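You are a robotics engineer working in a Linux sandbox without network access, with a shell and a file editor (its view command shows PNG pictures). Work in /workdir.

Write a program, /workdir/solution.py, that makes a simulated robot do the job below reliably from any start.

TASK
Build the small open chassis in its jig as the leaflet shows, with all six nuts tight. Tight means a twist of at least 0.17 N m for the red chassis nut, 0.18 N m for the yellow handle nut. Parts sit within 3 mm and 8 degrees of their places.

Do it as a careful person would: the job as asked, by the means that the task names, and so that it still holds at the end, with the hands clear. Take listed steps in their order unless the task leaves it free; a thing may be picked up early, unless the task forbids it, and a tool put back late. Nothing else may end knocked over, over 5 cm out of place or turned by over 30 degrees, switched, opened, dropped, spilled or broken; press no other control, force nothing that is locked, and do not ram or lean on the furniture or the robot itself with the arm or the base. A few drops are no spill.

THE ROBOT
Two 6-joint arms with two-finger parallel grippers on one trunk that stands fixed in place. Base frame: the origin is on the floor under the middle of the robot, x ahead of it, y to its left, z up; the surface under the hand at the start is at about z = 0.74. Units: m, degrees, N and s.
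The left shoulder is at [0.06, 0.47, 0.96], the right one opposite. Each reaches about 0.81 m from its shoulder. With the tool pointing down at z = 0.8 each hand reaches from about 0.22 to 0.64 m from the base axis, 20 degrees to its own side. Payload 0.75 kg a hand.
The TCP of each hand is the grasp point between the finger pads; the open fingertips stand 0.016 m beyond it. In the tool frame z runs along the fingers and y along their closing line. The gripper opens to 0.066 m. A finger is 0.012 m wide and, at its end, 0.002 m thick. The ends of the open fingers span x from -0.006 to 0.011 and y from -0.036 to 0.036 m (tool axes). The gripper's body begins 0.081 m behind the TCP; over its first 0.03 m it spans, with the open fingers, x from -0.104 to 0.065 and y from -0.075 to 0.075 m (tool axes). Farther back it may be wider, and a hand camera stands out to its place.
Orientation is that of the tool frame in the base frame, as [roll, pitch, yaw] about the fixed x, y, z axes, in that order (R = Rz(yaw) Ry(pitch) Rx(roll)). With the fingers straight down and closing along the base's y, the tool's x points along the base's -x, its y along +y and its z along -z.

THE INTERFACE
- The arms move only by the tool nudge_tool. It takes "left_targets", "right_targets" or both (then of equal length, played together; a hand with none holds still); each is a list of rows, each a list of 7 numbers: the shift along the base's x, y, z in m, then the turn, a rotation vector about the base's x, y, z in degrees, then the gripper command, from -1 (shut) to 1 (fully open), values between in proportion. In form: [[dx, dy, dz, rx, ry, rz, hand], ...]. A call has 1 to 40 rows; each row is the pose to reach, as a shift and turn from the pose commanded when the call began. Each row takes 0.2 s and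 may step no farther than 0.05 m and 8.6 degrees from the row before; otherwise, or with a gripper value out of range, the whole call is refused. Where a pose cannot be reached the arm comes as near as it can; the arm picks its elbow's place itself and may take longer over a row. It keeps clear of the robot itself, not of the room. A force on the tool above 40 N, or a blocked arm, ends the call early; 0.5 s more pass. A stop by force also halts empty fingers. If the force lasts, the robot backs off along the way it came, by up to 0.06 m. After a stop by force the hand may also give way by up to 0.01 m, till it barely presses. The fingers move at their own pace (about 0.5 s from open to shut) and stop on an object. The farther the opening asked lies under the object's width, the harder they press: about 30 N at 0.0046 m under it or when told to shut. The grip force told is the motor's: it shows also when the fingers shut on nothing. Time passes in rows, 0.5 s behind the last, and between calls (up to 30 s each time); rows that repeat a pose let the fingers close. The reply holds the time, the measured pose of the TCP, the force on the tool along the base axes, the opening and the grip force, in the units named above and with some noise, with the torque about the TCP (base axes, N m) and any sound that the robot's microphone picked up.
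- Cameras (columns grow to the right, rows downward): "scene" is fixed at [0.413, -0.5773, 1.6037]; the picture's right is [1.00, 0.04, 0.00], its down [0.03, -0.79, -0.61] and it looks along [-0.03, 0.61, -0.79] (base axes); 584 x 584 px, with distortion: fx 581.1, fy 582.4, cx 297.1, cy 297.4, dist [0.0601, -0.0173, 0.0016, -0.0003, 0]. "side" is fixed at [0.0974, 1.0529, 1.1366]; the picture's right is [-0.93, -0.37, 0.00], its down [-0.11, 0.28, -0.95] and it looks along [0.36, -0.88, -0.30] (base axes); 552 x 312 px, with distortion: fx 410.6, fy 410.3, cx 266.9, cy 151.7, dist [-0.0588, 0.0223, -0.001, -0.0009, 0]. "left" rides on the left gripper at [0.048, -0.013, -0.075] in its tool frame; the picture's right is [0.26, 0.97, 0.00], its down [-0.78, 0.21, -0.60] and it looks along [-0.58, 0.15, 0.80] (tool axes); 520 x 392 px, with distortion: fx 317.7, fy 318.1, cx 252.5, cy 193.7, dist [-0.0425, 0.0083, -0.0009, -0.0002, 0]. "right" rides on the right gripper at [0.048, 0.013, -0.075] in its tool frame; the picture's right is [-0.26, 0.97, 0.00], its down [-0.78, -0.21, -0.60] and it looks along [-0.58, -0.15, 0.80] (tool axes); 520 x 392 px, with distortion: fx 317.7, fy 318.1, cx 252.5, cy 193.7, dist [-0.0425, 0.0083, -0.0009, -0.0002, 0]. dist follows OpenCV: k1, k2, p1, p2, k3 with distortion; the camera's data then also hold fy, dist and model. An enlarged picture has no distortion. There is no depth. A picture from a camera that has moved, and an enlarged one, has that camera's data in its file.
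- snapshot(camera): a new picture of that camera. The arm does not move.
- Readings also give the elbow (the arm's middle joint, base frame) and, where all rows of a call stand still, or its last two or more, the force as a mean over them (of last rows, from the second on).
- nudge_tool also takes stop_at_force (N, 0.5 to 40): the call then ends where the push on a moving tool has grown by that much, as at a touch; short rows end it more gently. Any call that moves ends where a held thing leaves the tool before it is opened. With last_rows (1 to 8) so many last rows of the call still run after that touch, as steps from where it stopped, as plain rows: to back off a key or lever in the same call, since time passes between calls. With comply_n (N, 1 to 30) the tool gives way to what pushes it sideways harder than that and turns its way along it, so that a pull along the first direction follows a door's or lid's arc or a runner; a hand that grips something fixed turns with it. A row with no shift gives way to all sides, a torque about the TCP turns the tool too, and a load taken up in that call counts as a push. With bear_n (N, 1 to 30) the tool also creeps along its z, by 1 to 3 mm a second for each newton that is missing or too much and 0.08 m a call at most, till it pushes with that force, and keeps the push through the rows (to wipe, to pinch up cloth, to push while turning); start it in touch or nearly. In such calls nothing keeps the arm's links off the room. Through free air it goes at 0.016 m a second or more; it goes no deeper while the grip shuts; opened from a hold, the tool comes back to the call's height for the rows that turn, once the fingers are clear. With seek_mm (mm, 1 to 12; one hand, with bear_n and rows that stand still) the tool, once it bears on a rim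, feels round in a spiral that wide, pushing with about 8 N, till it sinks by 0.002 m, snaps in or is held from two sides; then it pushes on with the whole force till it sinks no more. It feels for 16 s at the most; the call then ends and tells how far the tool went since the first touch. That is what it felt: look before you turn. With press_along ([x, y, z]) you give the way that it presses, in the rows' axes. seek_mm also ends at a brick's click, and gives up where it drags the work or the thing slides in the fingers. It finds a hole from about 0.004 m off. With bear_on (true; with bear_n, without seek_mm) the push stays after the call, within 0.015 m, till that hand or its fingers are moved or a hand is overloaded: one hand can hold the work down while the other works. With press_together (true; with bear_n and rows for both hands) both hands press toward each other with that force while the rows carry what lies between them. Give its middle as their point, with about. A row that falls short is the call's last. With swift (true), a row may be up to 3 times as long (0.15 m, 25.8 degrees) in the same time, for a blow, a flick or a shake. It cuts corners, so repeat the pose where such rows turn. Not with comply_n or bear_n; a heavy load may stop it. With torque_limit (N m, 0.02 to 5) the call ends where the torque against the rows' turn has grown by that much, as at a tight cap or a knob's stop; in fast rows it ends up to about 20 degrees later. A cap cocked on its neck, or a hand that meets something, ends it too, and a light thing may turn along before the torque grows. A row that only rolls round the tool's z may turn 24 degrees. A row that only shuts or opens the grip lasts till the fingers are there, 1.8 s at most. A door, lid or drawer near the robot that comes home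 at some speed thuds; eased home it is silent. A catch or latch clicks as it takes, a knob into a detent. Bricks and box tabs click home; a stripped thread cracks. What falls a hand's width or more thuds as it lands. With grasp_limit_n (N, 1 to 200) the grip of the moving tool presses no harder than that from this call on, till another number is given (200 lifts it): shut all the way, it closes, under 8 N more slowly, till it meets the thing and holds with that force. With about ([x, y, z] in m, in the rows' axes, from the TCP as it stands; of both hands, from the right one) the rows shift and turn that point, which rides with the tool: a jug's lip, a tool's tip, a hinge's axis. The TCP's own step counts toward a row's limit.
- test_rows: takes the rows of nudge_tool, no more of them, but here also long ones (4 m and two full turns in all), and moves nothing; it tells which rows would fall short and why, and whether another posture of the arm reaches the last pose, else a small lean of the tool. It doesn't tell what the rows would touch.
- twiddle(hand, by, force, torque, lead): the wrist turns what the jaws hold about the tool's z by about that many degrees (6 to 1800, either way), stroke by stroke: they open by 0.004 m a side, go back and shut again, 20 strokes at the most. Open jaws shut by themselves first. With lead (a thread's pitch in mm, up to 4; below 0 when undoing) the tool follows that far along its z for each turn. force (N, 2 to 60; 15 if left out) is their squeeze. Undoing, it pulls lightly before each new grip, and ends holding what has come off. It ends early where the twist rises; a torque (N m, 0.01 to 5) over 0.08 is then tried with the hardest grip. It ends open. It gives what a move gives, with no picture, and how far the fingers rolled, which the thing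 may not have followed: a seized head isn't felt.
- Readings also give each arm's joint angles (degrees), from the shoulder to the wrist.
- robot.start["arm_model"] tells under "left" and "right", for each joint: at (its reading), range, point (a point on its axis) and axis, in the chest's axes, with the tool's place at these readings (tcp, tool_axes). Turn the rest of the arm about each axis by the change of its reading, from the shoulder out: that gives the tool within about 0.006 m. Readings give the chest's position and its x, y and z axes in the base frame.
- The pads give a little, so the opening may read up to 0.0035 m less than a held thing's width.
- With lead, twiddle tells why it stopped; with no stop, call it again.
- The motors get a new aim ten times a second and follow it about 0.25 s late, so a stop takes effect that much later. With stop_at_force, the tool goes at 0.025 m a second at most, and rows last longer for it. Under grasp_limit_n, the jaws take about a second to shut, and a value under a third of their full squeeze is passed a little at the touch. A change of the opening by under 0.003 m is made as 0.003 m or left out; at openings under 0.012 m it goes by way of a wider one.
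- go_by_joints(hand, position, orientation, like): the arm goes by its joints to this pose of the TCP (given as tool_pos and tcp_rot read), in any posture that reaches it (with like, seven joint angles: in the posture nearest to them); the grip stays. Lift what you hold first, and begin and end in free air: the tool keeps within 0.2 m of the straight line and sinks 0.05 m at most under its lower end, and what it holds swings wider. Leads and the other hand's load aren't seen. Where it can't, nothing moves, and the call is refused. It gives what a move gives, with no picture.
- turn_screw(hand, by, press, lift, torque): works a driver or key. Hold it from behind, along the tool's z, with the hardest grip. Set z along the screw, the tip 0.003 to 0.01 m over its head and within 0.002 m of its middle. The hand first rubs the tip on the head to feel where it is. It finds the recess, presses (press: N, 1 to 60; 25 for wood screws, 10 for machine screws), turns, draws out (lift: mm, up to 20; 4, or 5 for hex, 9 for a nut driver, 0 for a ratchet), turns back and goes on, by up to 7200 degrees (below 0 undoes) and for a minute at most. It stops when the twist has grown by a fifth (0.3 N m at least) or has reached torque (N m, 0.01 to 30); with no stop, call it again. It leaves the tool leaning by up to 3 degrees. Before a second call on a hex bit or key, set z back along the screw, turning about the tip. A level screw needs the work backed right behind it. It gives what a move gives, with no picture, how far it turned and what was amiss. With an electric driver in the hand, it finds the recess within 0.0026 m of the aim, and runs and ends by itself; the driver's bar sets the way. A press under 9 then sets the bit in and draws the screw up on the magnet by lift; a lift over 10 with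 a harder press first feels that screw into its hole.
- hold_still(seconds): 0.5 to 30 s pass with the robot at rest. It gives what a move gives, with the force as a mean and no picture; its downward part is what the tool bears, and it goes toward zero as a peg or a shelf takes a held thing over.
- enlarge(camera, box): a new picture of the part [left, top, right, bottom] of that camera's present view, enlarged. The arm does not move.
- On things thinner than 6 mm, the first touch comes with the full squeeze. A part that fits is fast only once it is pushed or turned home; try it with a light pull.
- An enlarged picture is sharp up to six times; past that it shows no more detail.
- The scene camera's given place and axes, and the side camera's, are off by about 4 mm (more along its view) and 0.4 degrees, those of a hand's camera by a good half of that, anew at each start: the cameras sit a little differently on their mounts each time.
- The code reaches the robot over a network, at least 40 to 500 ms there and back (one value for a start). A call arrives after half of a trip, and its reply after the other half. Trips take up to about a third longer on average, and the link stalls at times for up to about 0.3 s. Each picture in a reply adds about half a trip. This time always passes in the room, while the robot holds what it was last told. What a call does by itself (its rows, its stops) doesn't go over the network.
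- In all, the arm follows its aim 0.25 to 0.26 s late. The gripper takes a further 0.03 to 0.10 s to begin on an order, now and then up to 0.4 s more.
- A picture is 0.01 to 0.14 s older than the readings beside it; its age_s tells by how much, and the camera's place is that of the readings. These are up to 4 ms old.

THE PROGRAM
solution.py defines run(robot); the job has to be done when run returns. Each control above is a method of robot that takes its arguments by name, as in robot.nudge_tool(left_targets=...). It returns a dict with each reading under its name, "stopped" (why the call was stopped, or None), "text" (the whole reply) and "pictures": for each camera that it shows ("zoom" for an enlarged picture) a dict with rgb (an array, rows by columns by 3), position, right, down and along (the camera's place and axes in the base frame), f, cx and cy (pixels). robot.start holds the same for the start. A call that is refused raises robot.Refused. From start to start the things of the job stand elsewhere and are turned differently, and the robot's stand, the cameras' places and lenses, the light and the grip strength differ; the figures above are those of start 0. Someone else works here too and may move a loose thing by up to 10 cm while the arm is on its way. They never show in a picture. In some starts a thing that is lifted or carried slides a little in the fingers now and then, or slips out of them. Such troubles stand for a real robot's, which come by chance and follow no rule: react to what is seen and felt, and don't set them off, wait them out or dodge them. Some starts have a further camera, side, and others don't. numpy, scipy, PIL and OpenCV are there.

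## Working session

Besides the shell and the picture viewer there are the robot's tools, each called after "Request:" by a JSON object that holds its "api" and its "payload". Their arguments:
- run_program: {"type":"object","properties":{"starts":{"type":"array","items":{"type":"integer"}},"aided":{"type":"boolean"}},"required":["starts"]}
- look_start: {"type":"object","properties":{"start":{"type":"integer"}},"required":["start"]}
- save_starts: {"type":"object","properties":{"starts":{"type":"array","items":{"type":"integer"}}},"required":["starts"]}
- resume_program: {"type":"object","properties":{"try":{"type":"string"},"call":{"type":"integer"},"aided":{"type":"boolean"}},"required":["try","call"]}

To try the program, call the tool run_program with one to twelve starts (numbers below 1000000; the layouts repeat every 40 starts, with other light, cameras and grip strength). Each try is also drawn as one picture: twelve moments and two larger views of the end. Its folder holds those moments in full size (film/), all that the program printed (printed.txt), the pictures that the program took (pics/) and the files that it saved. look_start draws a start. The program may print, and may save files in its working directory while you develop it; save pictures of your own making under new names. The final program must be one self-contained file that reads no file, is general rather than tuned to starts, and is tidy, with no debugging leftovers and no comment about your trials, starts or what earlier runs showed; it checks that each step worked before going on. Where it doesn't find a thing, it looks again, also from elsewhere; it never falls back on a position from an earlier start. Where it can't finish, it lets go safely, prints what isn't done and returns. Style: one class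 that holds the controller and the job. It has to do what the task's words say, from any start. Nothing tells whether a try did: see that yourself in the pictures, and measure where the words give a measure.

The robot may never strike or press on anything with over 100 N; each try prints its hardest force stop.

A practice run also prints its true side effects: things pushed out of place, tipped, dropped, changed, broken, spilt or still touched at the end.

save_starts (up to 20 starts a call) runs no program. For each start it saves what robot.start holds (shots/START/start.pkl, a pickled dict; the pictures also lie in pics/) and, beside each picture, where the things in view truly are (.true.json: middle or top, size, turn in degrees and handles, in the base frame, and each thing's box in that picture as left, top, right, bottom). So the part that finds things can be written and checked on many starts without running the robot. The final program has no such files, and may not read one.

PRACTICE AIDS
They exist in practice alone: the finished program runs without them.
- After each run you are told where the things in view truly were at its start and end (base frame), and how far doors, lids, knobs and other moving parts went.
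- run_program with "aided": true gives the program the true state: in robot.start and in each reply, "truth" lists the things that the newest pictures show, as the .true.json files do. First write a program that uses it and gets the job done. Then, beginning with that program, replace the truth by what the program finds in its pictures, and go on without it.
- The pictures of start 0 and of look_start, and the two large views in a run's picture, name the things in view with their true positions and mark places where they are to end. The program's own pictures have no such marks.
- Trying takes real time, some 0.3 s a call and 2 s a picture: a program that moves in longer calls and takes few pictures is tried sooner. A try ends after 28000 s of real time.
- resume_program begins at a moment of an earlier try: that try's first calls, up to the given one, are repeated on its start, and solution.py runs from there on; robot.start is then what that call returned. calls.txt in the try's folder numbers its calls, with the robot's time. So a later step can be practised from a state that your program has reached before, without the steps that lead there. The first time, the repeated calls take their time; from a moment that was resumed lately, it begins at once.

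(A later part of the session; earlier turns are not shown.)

```bash
cd /workdir && wc -l src/* && cat src/e_arm.py
```

```text
    86 src/a_geom.py
   133 src/b_shapes.py
   178 src/c_parts.py
   255 src/d_vision.py
    94 src/d_vision2.py
   201 src/e_arm.py
   226 src/f1_motion.py
   129 src/f2_seeing.py
   151 src/f2b_survey.py
   159 src/f3_planning.py
   242 src/f4_handling.py
   129 src/f5_nuts.py
    98 src/f6_job.py
  2081 total
# ---------------------------------------------------------------- the arms (shoulder at the origin, six joints)

UPPER_ARM, KINK, FOREARM, WRIST = np.hypot(0.3, 0.06), np.arctan2(0.3, 0.06), 0.3, 0.2
TOOL_AXES = rot_y(90 * DEG)
LOWEST = np.array([-170, -95, 16, -150, 12, -168]) * DEG
HIGHEST = np.array([170, 69, 170, 150, 121, 168]) * DEG
FOLDED = np.array([0, -35, 120, 0, 80, 0]) * DEG
FULL_GAP, FINGERTIP, PAD = 66 * MM, np.array([3, 0, 16]) * MM, np.array([3, 0, 13]) * MM


def links(q):
    """Frames of the upper arm, the forearm and the tool; the first two run along their x."""
    upper = rot_z(q[0]) @ rot_y(q[1] - KINK)
    fore = rot_z(q[0]) @ rot_y(q[1] + q[2] - 90 * DEG)
    hand = fore @ rot_x(q[3]) @ rot_y(q[4]) @ rot_x(q[5])
    elbow = upper[:, 0] * UPPER_ARM
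    return pose(rotation=upper), pose(elbow, fore), pose(elbow + fore[:, 0] * FOREARM + hand[:, 0] * WRIST, hand @ TOOL_AXES)


def forward(q):
    return links(q)[2]


def joints_for(tool):
    """Joint angles for one tool pose or a stack of them; too far off, the arm is stretched toward it."""
    wrist = tool[..., :3, 3] - WRIST * tool[..., :3, 2]
    swing, span = np.arctan2(wrist[..., 1], wrist[..., 0]), norm(wrist)
    rise = np.arcsin(wrist[..., 2] / span)
    rise = rise + np.arccos(np.clip((UPPER_ARM ** 2 + span ** 2 - FOREARM ** 2) / (2 * UPPER_ARM * span), -1, 1))
    bend = np.pi - np.arccos(np.clip((UPPER_ARM ** 2 + FOREARM ** 2 - span ** 2) / (2 * UPPER_ARM * FOREARM), -1, 1))
    fore = Rotation.from_euler("ZY", np.stack([swing, bend - rise], -1).reshape(-1, 2)).as_matrix()
    m = np.swapaxes(fore.reshape(tool[..., :3, :3].shape), -1, -2) @ tool[..., :3, :3] @ TOOL_AXES.T
    return np.stack([swing, KINK - rise, bend + 90 * DEG - KINK, np.arctan2(m[..., 1, 0], -m[..., 2, 0]),
                     np.arccos(np.clip(m[..., 0, 0], -1, 1)), np.arctan2(m[..., 0, 1], m[..., 0, 2])], -1)


def leeway(q):
    """How far the joints stay from their limits."""
    return np.minimum(q - LOWEST, HIGHEST - q).min(-1)


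def joint_axes(q):
    """A point on each joint's axis, the axes, and the tool's pose."""
    upper, fore, tool = links(q)
    wrist = tool[:3, 3] - WRIST * tool[:3, 2]
    points = np.array([0 * EZ, 0 * EZ, fore[:3, 3], wrist, wrist, wrist])
    pitch = fore[:3, :3] @ rot_x(q[3])[:, 1]
    return points, np.array([EZ, upper[:3, 1], upper[:3, 1], fore[:3, 0], pitch, tool[:3, 2]]), tool


def jacobian(q):
    points, axes, tool = joint_axes(q)
    return np.hstack([np.cross(axes, tool[:3, 3] - points), axes]).T


def loads(q):
    """The turning load of the arm's weight on each joint, as weight times lever in rough units."""
    points, axes, tool = joint_axes(q)
    masses = ((points[2], 0.45, 2), (points[3], 1.0, 3), (apply(tool, [-0.02, 0, -0.11]), 1.2, 6))
    return sum(weight * (np.cross(spot - points, -EZ) * axes).sum(1) * (np.arange(6) < count) for spot, weight, count in masses)


SAG = np.array([0, 1.0, 0.75, 5.0, 2.0, 5.0]) * DEG
FRICTION = np.array([0.12, 0.25, 0.28, 0.15, 0.2, 0.23]) * DEG
SLACK = np.array([0.05, 0.03, 0.05, 0.12, 0.08, 0.15]) * DEG
LOAD_FRICTION = np.array([0, 0.5, 0.45, 0.1, 0.5, 0.2])


def trailing(q, way):
    """By how much the soft joints come to rest beside their aim after moving the given way."""
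    sag = SAG * loads(q)
    return sag - way * (FRICTION + LOAD_FRICTION * np.abs(sag))


def grip_for(gap):
    return float(np.clip(2 * gap / FULL_GAP - 1, -1, 1))


def tool_turn(yaw, lean=0.0):
    """Fingers down and closing square to the yaw, their tips leant toward it."""
    return rot_z(yaw) @ rot_y(-lean) @ np.diag([-1.0, 1.0, -1.0])


def backed(tool, distance):
    """A tool pose drawn up and back along the fingers, so that its camera still sees where they were."""
    return pose(tool[:3, 3] + distance * (0.45 * EZ - 0.55 * tool[:3, 2]), tool[:3, :3])


@functools.lru_cache(maxsize=None)
def draw_gripper(gap):
    """The gripper in its tool frame, at a gap in mm."""
    shape = new_shape()
    for k in (-1, 1):
        def section(x0, x1, y0, y1, z):
            return (x0, x1, *sorted((k * (gap / 2 + y0), k * (gap / 2 + y1))), z)
        add_wedge(shape, section(-2, 8, 0.08, 1.7, 16), section(-18.6, 17.1, 4.7, 22.1, -30))
        add_wedge(shape, section(-18.6, 17.1, 4.7, 22.1, -30), section(-30, 26, 6, 26, -52), edges=False)
        add_wedge(shape, section(-30, 26, 6, 26, -52), section(-30, 26, 0, 26, -74), edges=False)
    add_solid(shape, rectangle(-25, 25, -77, 77), -100, -76)
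    add_solid(shape, rectangle(-112, -25, -30, 30), -140, -90)
    add_solid(shape, rectangle(-35, 35, -40, 40), -215, -100)
    return finish(shape, 15 * MM)


def draw_camera(side):
    shape = new_shape()
    add_solid(shape, rectangle(25, 65, side * 12 - 15, side * 12 + 15), -100, -69)
    return finish(shape, 15 * MM)


def draw_link(length, radius):
    shape = new_shape()
    add_solid(shape, ring(0, 0, radius, 8), -0.5 * radius, length / MM + 0.5 * radius, pose(rotation=TOOL_AXES))
    return finish(shape, 30 * MM)


CAMERA_SHAPES = dict(left=draw_camera(-1), right=draw_camera(1))
LINK_SHAPES = draw_link(UPPER_ARM, 60), draw_link(FOREARM, 50)


def paced(length, step):
    """Distances along a way, at most a step apart, that start and end gently."""
    count = max(2, int(np.ceil(1.4 * length / step)))
    speeds = np.minimum(1.0, np.minimum(np.arange(1, count + 1) / 2, (np.arange(count, 0, -1) / 3.5) ** 1.5))
    return np.cumsum(speeds) / speeds.sum() * length


def leg_lengths(postures):
    return np.maximum(norm(np.diff(postures, axis=0) * [0.55, 0.5, 0.4, 0.3, 0.35, 0.33]), 1e-6)


def sweep(postures, step=0.045):
    """Postures along straight legs in joint space."""
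    ends = np.r_[0, np.cumsum(leg_lengths(postures))]
    distances = paced(ends[-1], step)
    return list(np.array([np.interp(distances, ends, column) for column in np.array(postures).T]).T)


def hoist(q, height):
    """Postures in which the tool rises; where the arm is too short to go straight up, the shoulder swings it."""
    postures, count = [q], int(height / 0.02) + 1
    for _ in range(count):
        q, tool = postures[-1], forward(postures[-1])
        straight = joints_for(raised(tool, height / count))
        fits = leeway(straight) >= min(leeway(q), 3 * DEG) and np.abs(straight - q).max() < 14 * DEG
        postures.append(straight if fits else q - np.eye(6)[1] * height / count / norm(tool[:2, 3]))
    return postures


def folded(q, share):
    """A posture with the hand drawn in toward the shoulder."""
    return q + share * (FOLDED - q) * [0, 1, 1, 1, 1, 0]


@functools.lru_cache(maxsize=None)
def grasps_for(name):
    """Tool poses in a part's frame, the width that each spans, and how awkward it is."""
    poses, widths, costs = [], [], []
    for hold in KINDS[name].holds:
        for x, yaw, lean in itertools.product(hold.spots, hold.yaws, np.arange(-40, 56, 5) * DEG):
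            turn = tool_turn(yaw, lean)
            poses.append(pose(np.array([x, 0, hold.tip + 5 * MM * abs(np.sin(lean))]) - turn @ FINGERTIP, turn))
            widths.append(hold.width)
            costs.append(hold.cost + (lean / (28 * DEG)) ** 2 * (1 if lean >= 0 else 3) + (x / (45 * MM)) ** 2)
    return Record(poses=np.array(poses), widths=np.array(widths), costs=np.array(costs))


def strain(q):
    """How awkward postures are; infinite for those that cannot be taken."""
    cost = (np.maximum(52 * DEG - q[..., 2], 0) / (13 * DEG)) ** 2 + (np.maximum(6 * DEG - leeway(q), 0) / (4 * DEG)) ** 2
    return np.where(leeway(q) < 0, np.inf, cost + 0.1 * q[..., 5] ** 2)


# ---------------------------------------------------------------- keeping clear

def obstacles(bodies):
    return Record(points=np.vstack([apply(body.pose, body.shape.cloud) for body in bodies]), solids=world_solids(bodies))


def point_distance(points, solids, limit):
    """About how near the points come to the solids, up to a limit."""
    planes, middles, reaches = solids
    points = points[((points > (middles - reaches[:, None]).min(0) - limit) &
                     (points < (middles + reaches[:, None]).max(0) + limit)).all(1)]
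    squares = (points ** 2).sum(1)[:, None] - 2 * points @ middles.T + (middles ** 2).sum(1)
    point, solid = np.nonzero(squares < (reaches + limit) ** 2)
    outside = np.einsum("nkj,nj->nk", planes[solid, :, :3], points[point]) - planes[solid, :, 3]
    return outside.max(1).min(initial=limit)


def clearance(bodies, scene, limit=0.01):
    own = obstacles(bodies)
    return min(point_distance(scene.points, own.solids, limit), point_distance(own.points, scene.solids, limit))


def overlaps(part, others):
    """Whether a part would reach well into others; it is lifted a little, lest their faces lie flush."""
    points = apply(raised(part.pose, 3 * MM), np.vstack([part.shape.cloud, part.shape.middles]))
    return point_distance(points, world_solids(others), MM) < -1.5 * MM
```

```bash
cd /workdir && cat src/f1_motion.py && cat src/f5_nuts.py
```

```text
# ---------------------------------------------------------------- the job

TABLE, CRUISE = 0.74, 0.125
OPEN_PLAY, RELEASE_PLAY, LEAST_ROOM, RELAY_COST = 6 * MM, 3 * MM, 1.5 * MM, 3.0
FOUND, MATCHED, ENTERED, SEATED = 0.55, 0.42, 1.6 * MM, 2.3 * MM
PROBES = [np.zeros(3)] * 2 + [rot_z(angle * DEG) @ EX * MM for angle in (270, 150, 30, 210, 330, 90)]
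NUT_GRIP, NUT_RUN, PITCH, FLAT = 10.5 * MM, 8 * MM, 1 * MM, 45 * DEG
RUNNING_GRIP, BEARING, FELT_TWIST, AMPLE_TWIST = 12, np.eye(6)[1] * 0.55 * DEG, 0.12, 0.28
ERROR_SIZES = np.r_[[0.05] * 6, [8 * MM] * 3, [0.4 * DEG] * 3, [0.5 * DEG] * 3, [3 * DEG] * 3]


class ChassisBuilder:
    """Holds what is known of arms, cameras and parts, and does the leaflet's steps with it.
    A step that does not work out raises RuntimeError; the builder then takes stock and goes on."""

    def __init__(self, robot):
        self.robot = robot
        self.lenses = {name: Record(f=picture["f"], centre=np.array([picture["cx"], picture["cy"]]), rgb=picture["rgb"])
                       for name, picture in robot.start["pictures"].items()}
        self.eyes = {name: Record(pose=camera_pose(picture), doubt=in_space(5 * MM, 0.45 * DEG))
                     for name, picture in robot.start["pictures"].items() if name not in HANDS}
        self.arms = {hand: self.new_arm(hand, robot.start) for hand in HANDS}
        self.jig, self.leaflet, self.parts, self.grasp_costs = None, None, [], {}
        self.prepared, self.upset, self.focus = False, False, None
        self.read(robot.start)

    @staticmethod
    def new_arm(hand, start):
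        model = start["arm_model"][hand]
        chest = pose(start["chest position"], np.array(start["chest axes"]).T)
        tool = chest @ pose(model["tcp"], Rotation.from_matrix(np.array(model["tool_axes"]).T).as_matrix())
        shoulder = pose(apply(chest, model["point"][1]))
        signs = np.array([-1, 1, 1, -1, 1, -1]) if model["axis"][0][2] < 0 else np.ones(6)
        mount = inverse(tool) @ camera_pose(start["pictures"][hand])
        return Record(hand=hand, shoulder=shoulder, base=shoulder, signs=signs, given_mount=mount, mount=mount,
                      errors=np.zeros(len(ERROR_SIZES)), sightings=[], aim=None, sure=False, way=np.ones(6),
                      extra=np.zeros((6, 2)), grip=1.0, held=None, grasp=None, carry=None, parking=None)

    # ------------------------------------------------------------ readings and where the tools truly are

    def call(self, name, **arguments):
        reply = getattr(self.robot, name)(**arguments)
        self.read(reply)
        if reply["stopped"]:
            for arm in self.arms.values():
                arm.sure = False
            raise RuntimeError(reply["stopped"])
        for arm in self.arms.values():
            if arm.held and not self.holds(arm):
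                raise RuntimeError(f"the {KINDS[arm.held.kind].title} has left the {arm.hand} hand")
        return reply

    @staticmethod
    def holds(arm):
        return arm.gap > 0.5 * arm.carry.width - 1.5 * MM

    def read(self, reply):
        for hand, arm in self.arms.items():
            turn = Rotation.from_euler("xyz", reply[hand + "_tcp_rot"], degrees=True).as_matrix()
            told = inverse(arm.shoulder) @ pose(reply[hand + "_tool_pos"], turn)
            q = np.delete(reply[hand + "_joint angles"], 2) * DEG * arm.signs
            weights = np.r_[[DEG / MM] * 3, [1] * 3]
            arm.q = q + np.linalg.lstsq(np.vstack([jacobian(q) * weights[:, None], np.eye(6)]),
                                        np.r_[difference(told, forward(q)) * weights, np.zeros(6)], rcond=None)[0]
            arm.gap, arm.squeeze = reply[hand + "_finger_gap"], reply[hand + "_finger_force"]
            arm.force, arm.torque = np.array(reply[hand + "_force"]), np.array(reply[hand + "_wrist_torque"])
            self.update_tool(arm)

    def update_tool(self, arm):
        arm.tool = self.tool_at(arm, arm.q)
        if arm.held:
            arm.held.pose = arm.tool @ arm.grasp

    @staticmethod
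    def bent(errors, q):
        """The true joint angles behind their readings: each is set off, and gives under the arm's weight."""
        return q + errors[:6] + errors[12:] * loads(q)

    def tool_at(self, arm, q):
        return arm.base @ forward(self.bent(arm.errors, q))

    def joints_to(self, arm, tool):
        """The joint readings at which the tool truly has this pose."""
        true = joints_for(inverse(arm.base) @ tool)
        q = true - arm.errors[:6]
        return q - arm.errors[12:] * loads(q)

    def learn_sighting(self, arm, eye):
        """Refits the arm's errors with one more measured pose of its camera."""
        arm.sightings.append((eye.q, eye.pose, np.linalg.inv(eye.covariance + in_space(0.6 * MM, 0.1 * DEG))))
        for _ in range(3):
            matrix, vector = np.diag(ERROR_SIZES ** -2.0), -arm.errors * ERROR_SIZES ** -2.0
            for q, seen, weight in arm.sightings:
                points, axes, tool = joint_axes(self.bent(arm.errors, q))
                camera = arm.base @ tool @ arm.mount
                points, axes = apply(arm.base, points), axes @ arm.base[:3, :3].T
                turns = np.hstack([np.cross(axes, camera[:3, 3] - points), axes]).T
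                tips = np.hstack([np.cross(np.eye(3), camera[:3, 3] - points[0]), np.eye(3)]).T
                slopes = np.hstack([turns, np.eye(6)[:, :3], tips, turns * loads(q)])
                miss = difference(seen, camera)
                trust = 1 / (1 + miss @ weight @ miss / 30) if len(arm.sightings) > 3 else 1.0
                matrix += trust * slopes.T @ weight @ slopes
                vector += trust * slopes.T @ weight @ miss
            arm.errors = arm.errors + np.linalg.solve(matrix, vector)
            arm.base = moved(arm.shoulder, arm.errors[6:12])
        self.update_tool(arm)

    # ------------------------------------------------------------ moving

    @staticmethod
    def resting_aim(arm):
        return arm.q - trailing(arm.q, 0) - arm.extra.mean(1)

    def take_aim(self, arm):
        """Rows count from the commanded pose, which a move by joints to where the arm stands makes known."""
        aim = self.resting_aim(arm)
        tool = arm.shoulder @ forward(aim)
        self.call("go_by_joints", hand=arm.hand, position=tool[:3, 3].tolist(),
                  orientation=Rotation.from_matrix(tool[:3, :3]).as_euler("xyz", degrees=True).tolist(),
                  like=np.insert(aim * arm.signs / DEG, 2, 0).tolist())
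        arm.aim, arm.sure = aim, True

    def aims_for(self, arm, path, still):
        """Motor aims that drag the joints along a path in spite of their sag and friction, and rest the still ones."""
        aims, aim, reached, way = [], arm.aim, arm.q, arm.way
        for q in path:
            moving = (np.abs(q - reached) > np.where((q - reached) * way > 0, 0.005, 0.02) * DEG) & ~still
            way = np.where(moving, np.sign(q - reached), way)
            reached = np.where(moving, q, reached)
            dragged = q - trailing(q, way) - arm.extra[np.arange(6), (way > 0) * 1]
            aim = np.where(still, self.resting_aim(arm), np.where(moving, dragged, aim))
            aims.append(aim)
        arm.way = way
        return aims

    def play(self, arm, aims, **options):
        """Gives the motors these aims, a row each."""
        for first in range(0, len(aims), 40):
            shifts = [difference(forward(aim), forward(arm.aim)) for aim in aims[first:first + 40]]
            rows = [[*shift[:3].tolist(), *(shift[3:] / DEG).tolist(), arm.grip] for shift in shifts]
            arm.aim, arm.sure = aims[first + len(rows) - 1], False
            arm.sure = "out of reach" not in self.call("nudge_tool", **{arm.hand + "_targets": rows}, **options)["text"]

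    def follow(self, arm, path, slack=1.0, learn=0.0, swift=False):
        """Plays a path of joint readings, a row each.
        A joint whose way is within the slack stays at rest, which is more exact than moving it."""
        if not arm.sure:
            self.take_aim(arm)
        still = np.abs(np.array(path) - arm.q).max(0) <= slack * SLACK
        aims, before = [], arm.aim
        for aim in self.aims_for(arm, path, still):
            size = difference(forward(aim), forward(before))
            rows = max(norm(size[:3]) / 0.044, norm(size[3:]) / (7.8 * DEG), leg_lengths([before, aim])[0] / 0.08)
            count = int(rows / (3 if swift else 1)) + 1
            aims += [before + (aim - before) * k / count for k in range(1, count + 1)]
            before = aim
        self.play(arm, aims, swift=swift)
        arm.extra[np.arange(6), (arm.way > 0) * 1] += learn * np.clip(arm.q - path[-1], -DEG, DEG) * ~still
        arm.extra = np.clip(arm.extra, -0.8 * DEG, 0.8 * DEG)

    def line(self, arm, tools, step, start=None):
        """Joint readings along straight legs through tool poses, in steps that ease off at the end."""
        tools = [arm.tool if start is None else start, *tools]
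        lengths = [max(norm(d[:3]), 0.3 * norm(d[3:]), 1e-6) for d in map(difference, tools[1:], tools)]
        ends, path = np.r_[0, np.cumsum(lengths)], []
        for distance in paced(ends[-1], step):
            leg = min(np.searchsorted(ends, distance), len(lengths)) - 1
            path.append(self.joints_to(arm, between(tools[leg], tools[leg + 1], (distance - ends[leg]) / lengths[leg])))
        return path

    def move(self, arm, *tools, step=0.02):
        self.follow(arm, self.line(arm, tools, step))

    def slopes(self, arm, point):
        """How each joint shifts and turns a point that rides with the tool."""
        points, axes, _ = joint_axes(self.bent(arm.errors, arm.q))
        points, axes = apply(arm.base, points), axes @ arm.base[:3, :3].T
        return np.hstack([np.cross(axes, point - points), axes]).T

    def settle(self, arm, frame, goal, lever, tolerance, hover=5 * MM):
        """Steers as few joints as it can till a dip of the shoulder alone would bring a frame of the tool to its goal.
        Every move misses by about half a millimetre, so it tries till one is good, and keeps the elbow from straightening."""
        weights = np.array([1, 1, 1, 0.012 + 0.15 * lever, 0.012 + 0.15 * lever, 0.01 + lever, 0.003])
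        elbow = max(self.joints_to(arm, goal @ inverse(frame))[2], 36 * DEG)
        for count in range(24):
            self.expect(arm, raised(goal, hover) @ inverse(frame), 0.03)
            now, worth = arm.tool @ frame, tolerance * (1 + max(count - 10, 0) / 8)
            slopes = np.vstack([self.slopes(arm, now[:3, 3]), np.eye(6)[2]]) * weights[:, None]
            miss, options = np.r_[difference(goal, now), elbow - arm.q[2]] * weights, []
            for chosen in itertools.product((0, 1), repeat=5):
                change = np.linalg.lstsq(slopes * np.insert(chosen, 1, 1), miss, rcond=None)[0] * np.insert(chosen, 1, 1)
                options.append((norm(slopes @ change - miss) ** 2 + np.dot(chosen, [1, 2, 1, 1, 1]) * worth ** 2, change))
            change = min(options, key=lambda option: option[0])[1]
            change[1] += hover / slopes[2, 1]
            change[1] *= abs(change[1] * slopes[2, 1]) > 0.35 * hover
            if not change.any():
                return
            self.follow(arm, [arm.q + change * min(1, 4 * DEG / np.abs(change).max())] * 2, slack=0, learn=0.15)

    def dip(self, arm, frame, height):
        """Lowers a frame of the tool to a height with the shoulder alone."""
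        now = (arm.tool @ frame)[:3, 3]
        change = np.eye(6)[1] * (height - now[2]) / self.slopes(arm, now)[2, 1]
        self.follow(arm, [arm.q + change * share for share in (0.25, 0.5, 0.7, 0.85, 1, 1)])

    def set_gap(self, arm, gap, rows=2, **options):
        """Moves only the fingers."""
        arm.grip = grip_for(gap)
        self.call("nudge_tool", **{arm.hand + "_targets": [[0, 0, 0, 0, 0, 0, arm.grip]] * rows}, **options)

    def rise(self, arm, height):
        self.follow(arm, sweep(hoist(arm.q, height), 0.015))

    def withdraw(self, arm):
        """Takes the open fingers off what they held."""
        tool = backed(arm.tool, 0.045)
        if leeway(self.joints_to(arm, tool)) > 2 * DEG:
            self.move(arm, tool, step=0.015)
        else:
            self.rise(arm, 0.04)

    @staticmethod
    def expect(arm, tool, tolerance):
        if norm((arm.tool - tool)[:3, 3]) > tolerance:
            raise RuntimeError(f"the {arm.hand} hand is held up on its way")


    # ------------------------------------------------------------ turning nuts

    @staticmethod
    def nut_tools(centre, lean, yaws):
        """Tool poses round a nut whose underside is at the centre; an upright tool only rolls from one to the next."""
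        pad = np.array([3.5 * np.sin(lean), 0, 13]) * MM
        return [pose(centre + EZ * NUT_GRIP - turn @ pad, turn) for turn in (tool_turn(yaw, lean) for yaw in yaws)]

    def best_strokes(self, nut):
        """The hand, the lean and the clockwise run of yaws for turning a nut: from one of its flats to the next if that
        can be, then with room to spare, without raising the shoulder, and as long as can be. What has failed counts for less."""
        seat, scene, step = (self.jig.pose @ nut.place)[:3, 3], self.scene(nut), 2 * DEG
        gap, yaws, best = KINDS[nut.kind].holds[0].width + 7 * MM, -step * np.arange(180), Record(worth=10 * DEG, arm=None)
        for arm, lean in itertools.product(self.arms.values(), np.array([0, *range(10, 61, 5)]) * DEG):
            tools = self.nut_tools(seat + EZ * 3 * MM, lean, yaws)
            q = np.array([self.joints_to(arm, tool) for tool in tools])
            elbow = np.minimum(q[:, 2] - 33 * DEG, self.rough_joints(arm, np.array([backed(t, 0.035) for t in tools]))[:, 2] - 26 * DEG)
            room, change = np.minimum(leeway(q) - 2 * DEG, elbow / 3) / DEG * MM, q - np.roll(q, 1, 0)
            room[np.abs(change).max(1) > 3 * step] = 0
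            for k in np.nonzero(room > 0)[0]:
                room[k] = min(room[k], clearance(self.hand_bodies(arm, tools[k], gap), scene) - 2 * MM)
            for margin, sinking in itertools.product(np.array([0, 1, 2, 3]) * MM, (True, False)):
                tight = np.nonzero(np.tile((room <= margin) | sinking & (change[:, 1] < -0.01 * DEG), 2))[0]
                k = np.diff(tight).argmax()
                span = (tight[k + 1] - tight[k] - 2) * step
                worth = min(span, FLAT) + margin / MM * 0.8 * DEG + 0.02 * span - 0.05 * lean + 3 * DEG * sinking
                worth -= 8 * DEG * nut.tries.count((arm.hand, lean))
                if worth > best.worth:
                    best = Record(worth=worth, arm=arm, lean=lean, gap=gap, start=-step * (tight[k] + 1), span=span, sinking=sinking)
        if best.arm is None:
            raise RuntimeError(f"no hand can turn the {KINDS[nut.kind].title}")
        spare = best.span % FLAT if best.span > FLAT else 0
        best.start, best.span = best.start - spare / 2, best.span - spare
        return best

    def swing(self, strokes, centre, first, last, learn=0.0):
        """Turns the hand about a nut from one angle of the stroke to another; tells the twist felt against it.
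        While the fingers grip, the shoulder bears down on the nut, lest the hand's jitter lift a foot out of its pocket."""
        arm, swift = strokes.arm, bool(strokes.lean == 0 and abs(last - first) > 2 * FLAT)
        angles = first + np.sign(last - first) * paced(abs(last - first), (21 if swift else 7.6) * DEG)
        path = [self.joints_to(arm, tool) + BEARING * (arm.grip == -1)
                for tool in self.nut_tools(centre, strokes.lean, strokes.start - angles)]
        self.follow(arm, path + path[-1:], learn=learn, swift=swift)
        return arm.torque[2]

    def let_go(self, strokes):
        """Opens the fingers from a nut, still half bearing on it."""
        strokes.arm.grip = grip_for(strokes.gap)
        self.play(strokes.arm, [strokes.arm.aim - BEARING / 2] * 2)

    def swing_back(self, strokes, centre):
        self.let_go(strokes)
        self.swing(strokes, centre, strokes.span, 0, learn=0.3)

    def line_up(self, strokes, nut, angle):
        """Measures the nut and brings the open fingers round it, at an angle of the stroke."""
        self.measure(strokes.arm, nut, self.jig.pose @ nut.place)
        tool = self.nut_tools(nut.pose[:3, 3], strokes.lean, [strokes.start - angle])[0]
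        for _ in range(4):
            if norm((strokes.arm.tool - tool)[:3, 3]) > 2.2 * MM:
                self.move(strokes.arm, tool, step=8 * MM)
        self.expect(strokes.arm, tool, 5 * MM)

    def nut_height(self, nut):
        return nut.pose[2, 3] - (self.jig.pose @ nut.place)[2, 3]

    def run_down(self, strokes, nut):
        """Spins a nut down its thread with a light grip till it is nearly seated or sinks no more."""
        lead = PITCH * max(strokes.span, FLAT) / (2 * np.pi)
        for _ in range(12):
            height = self.nut_height(nut)
            count = int(min(height - 0.6 * len(nut.tries) * MM, 2 * MM) / lead)
            if count < 1:
                return
            for _ in range(count):
                self.set_gap(strokes.arm, 0, rows=1, grasp_limit_n=RUNNING_GRIP)
                self.swing(strokes, nut.pose[:3, 3], 0, strokes.span)
                if strokes.arm.gap < 0.75 * KINDS[nut.kind].holds[0].width:
                    raise RuntimeError(f"the fingers have slipped off the {KINDS[nut.kind].title}")
                nut.pose = raised(nut.pose, -0.8 * lead)
                self.swing_back(strokes, nut.pose[:3, 3])
            self.line_up(strokes, nut, 0)
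            if height - self.nut_height(nut) < 0.3 * count * lead:
                return

    def pull_tight(self, strokes, nut):
        """Turns a nut on in small steps with the hardest grip, till the twist beyond the joints' friction is ample,
        or the nut forces the fingers apart, or it has held against several strokes. Tells whether it came to that."""
        arm, centre, held = strokes.arm, nut.pose[:3, 3], 0
        steps = list(itertools.pairwise(np.linspace(0, strokes.span, int(strokes.span / (7.6 * DEG)) + 2)))
        friction = max(self.swing(strokes, centre, first, last) for first, last in steps[:6])
        self.swing(strokes, centre, steps[:6][-1][1], 0)
        for _ in range(int((self.nut_height(nut) + 0.8 * MM) / PITCH * 2 * np.pi / strokes.span) + 1):
            self.set_gap(arm, 0, rows=3, grasp_limit_n=200)
            least, most = arm.gap, 0
            for first, last in steps:
                twist = self.swing(strokes, centre, first, last) - friction
                least, most = min(least, arm.gap), max(most, twist)
                if twist > AMPLE_TWIST or (twist > FELT_TWIST and arm.gap > least + 0.6 * MM):
                    return True
                if arm.gap < 0.8 * KINDS[nut.kind].holds[0].width:
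                    return False
            held += most > FELT_TWIST
            if held == 4:
                return True
            self.swing_back(strokes, centre)
        return False

    def tighten(self, nut):
        """Comes down on the nut in mid stroke, where there is most room, rehearses the stroke, and turns the nut tight."""
        strokes, seat = self.best_strokes(nut), self.jig.pose @ nut.place
        arm, self.focus, middle = strokes.arm, seat[:3, 3], strokes.span / 2
        nut.tries = nut.tries + [(arm.hand, strokes.lean)]
        self.park(self.other(arm))
        tool = self.nut_tools(nut.pose[:3, 3], strokes.lean, [strokes.start - middle])[0]
        self.travel(arm, self.joints_to(arm, backed(tool, 0.035)), strokes.gap)
        self.line_up(strokes, nut, middle)
        for first, last in itertools.pairwise((middle, 0, strokes.span, 0)):
            self.swing(strokes, nut.pose[:3, 3], first, last, learn=0.5)
        self.line_up(strokes, nut, 0)
        self.run_down(strokes, nut)
        resisted = self.pull_tight(strokes, nut)
        self.let_go(strokes)
        self.withdraw(arm)
        self.measure(arm, nut, seat)
        nut.tight = resisted and self.nut_height(nut) < min(0.7 + 0.5 * len(nut.tries), 2.5) * MM
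        if not nut.tight:
            raise RuntimeError(f"the {KINDS[nut.kind].title} has not come tight")
```

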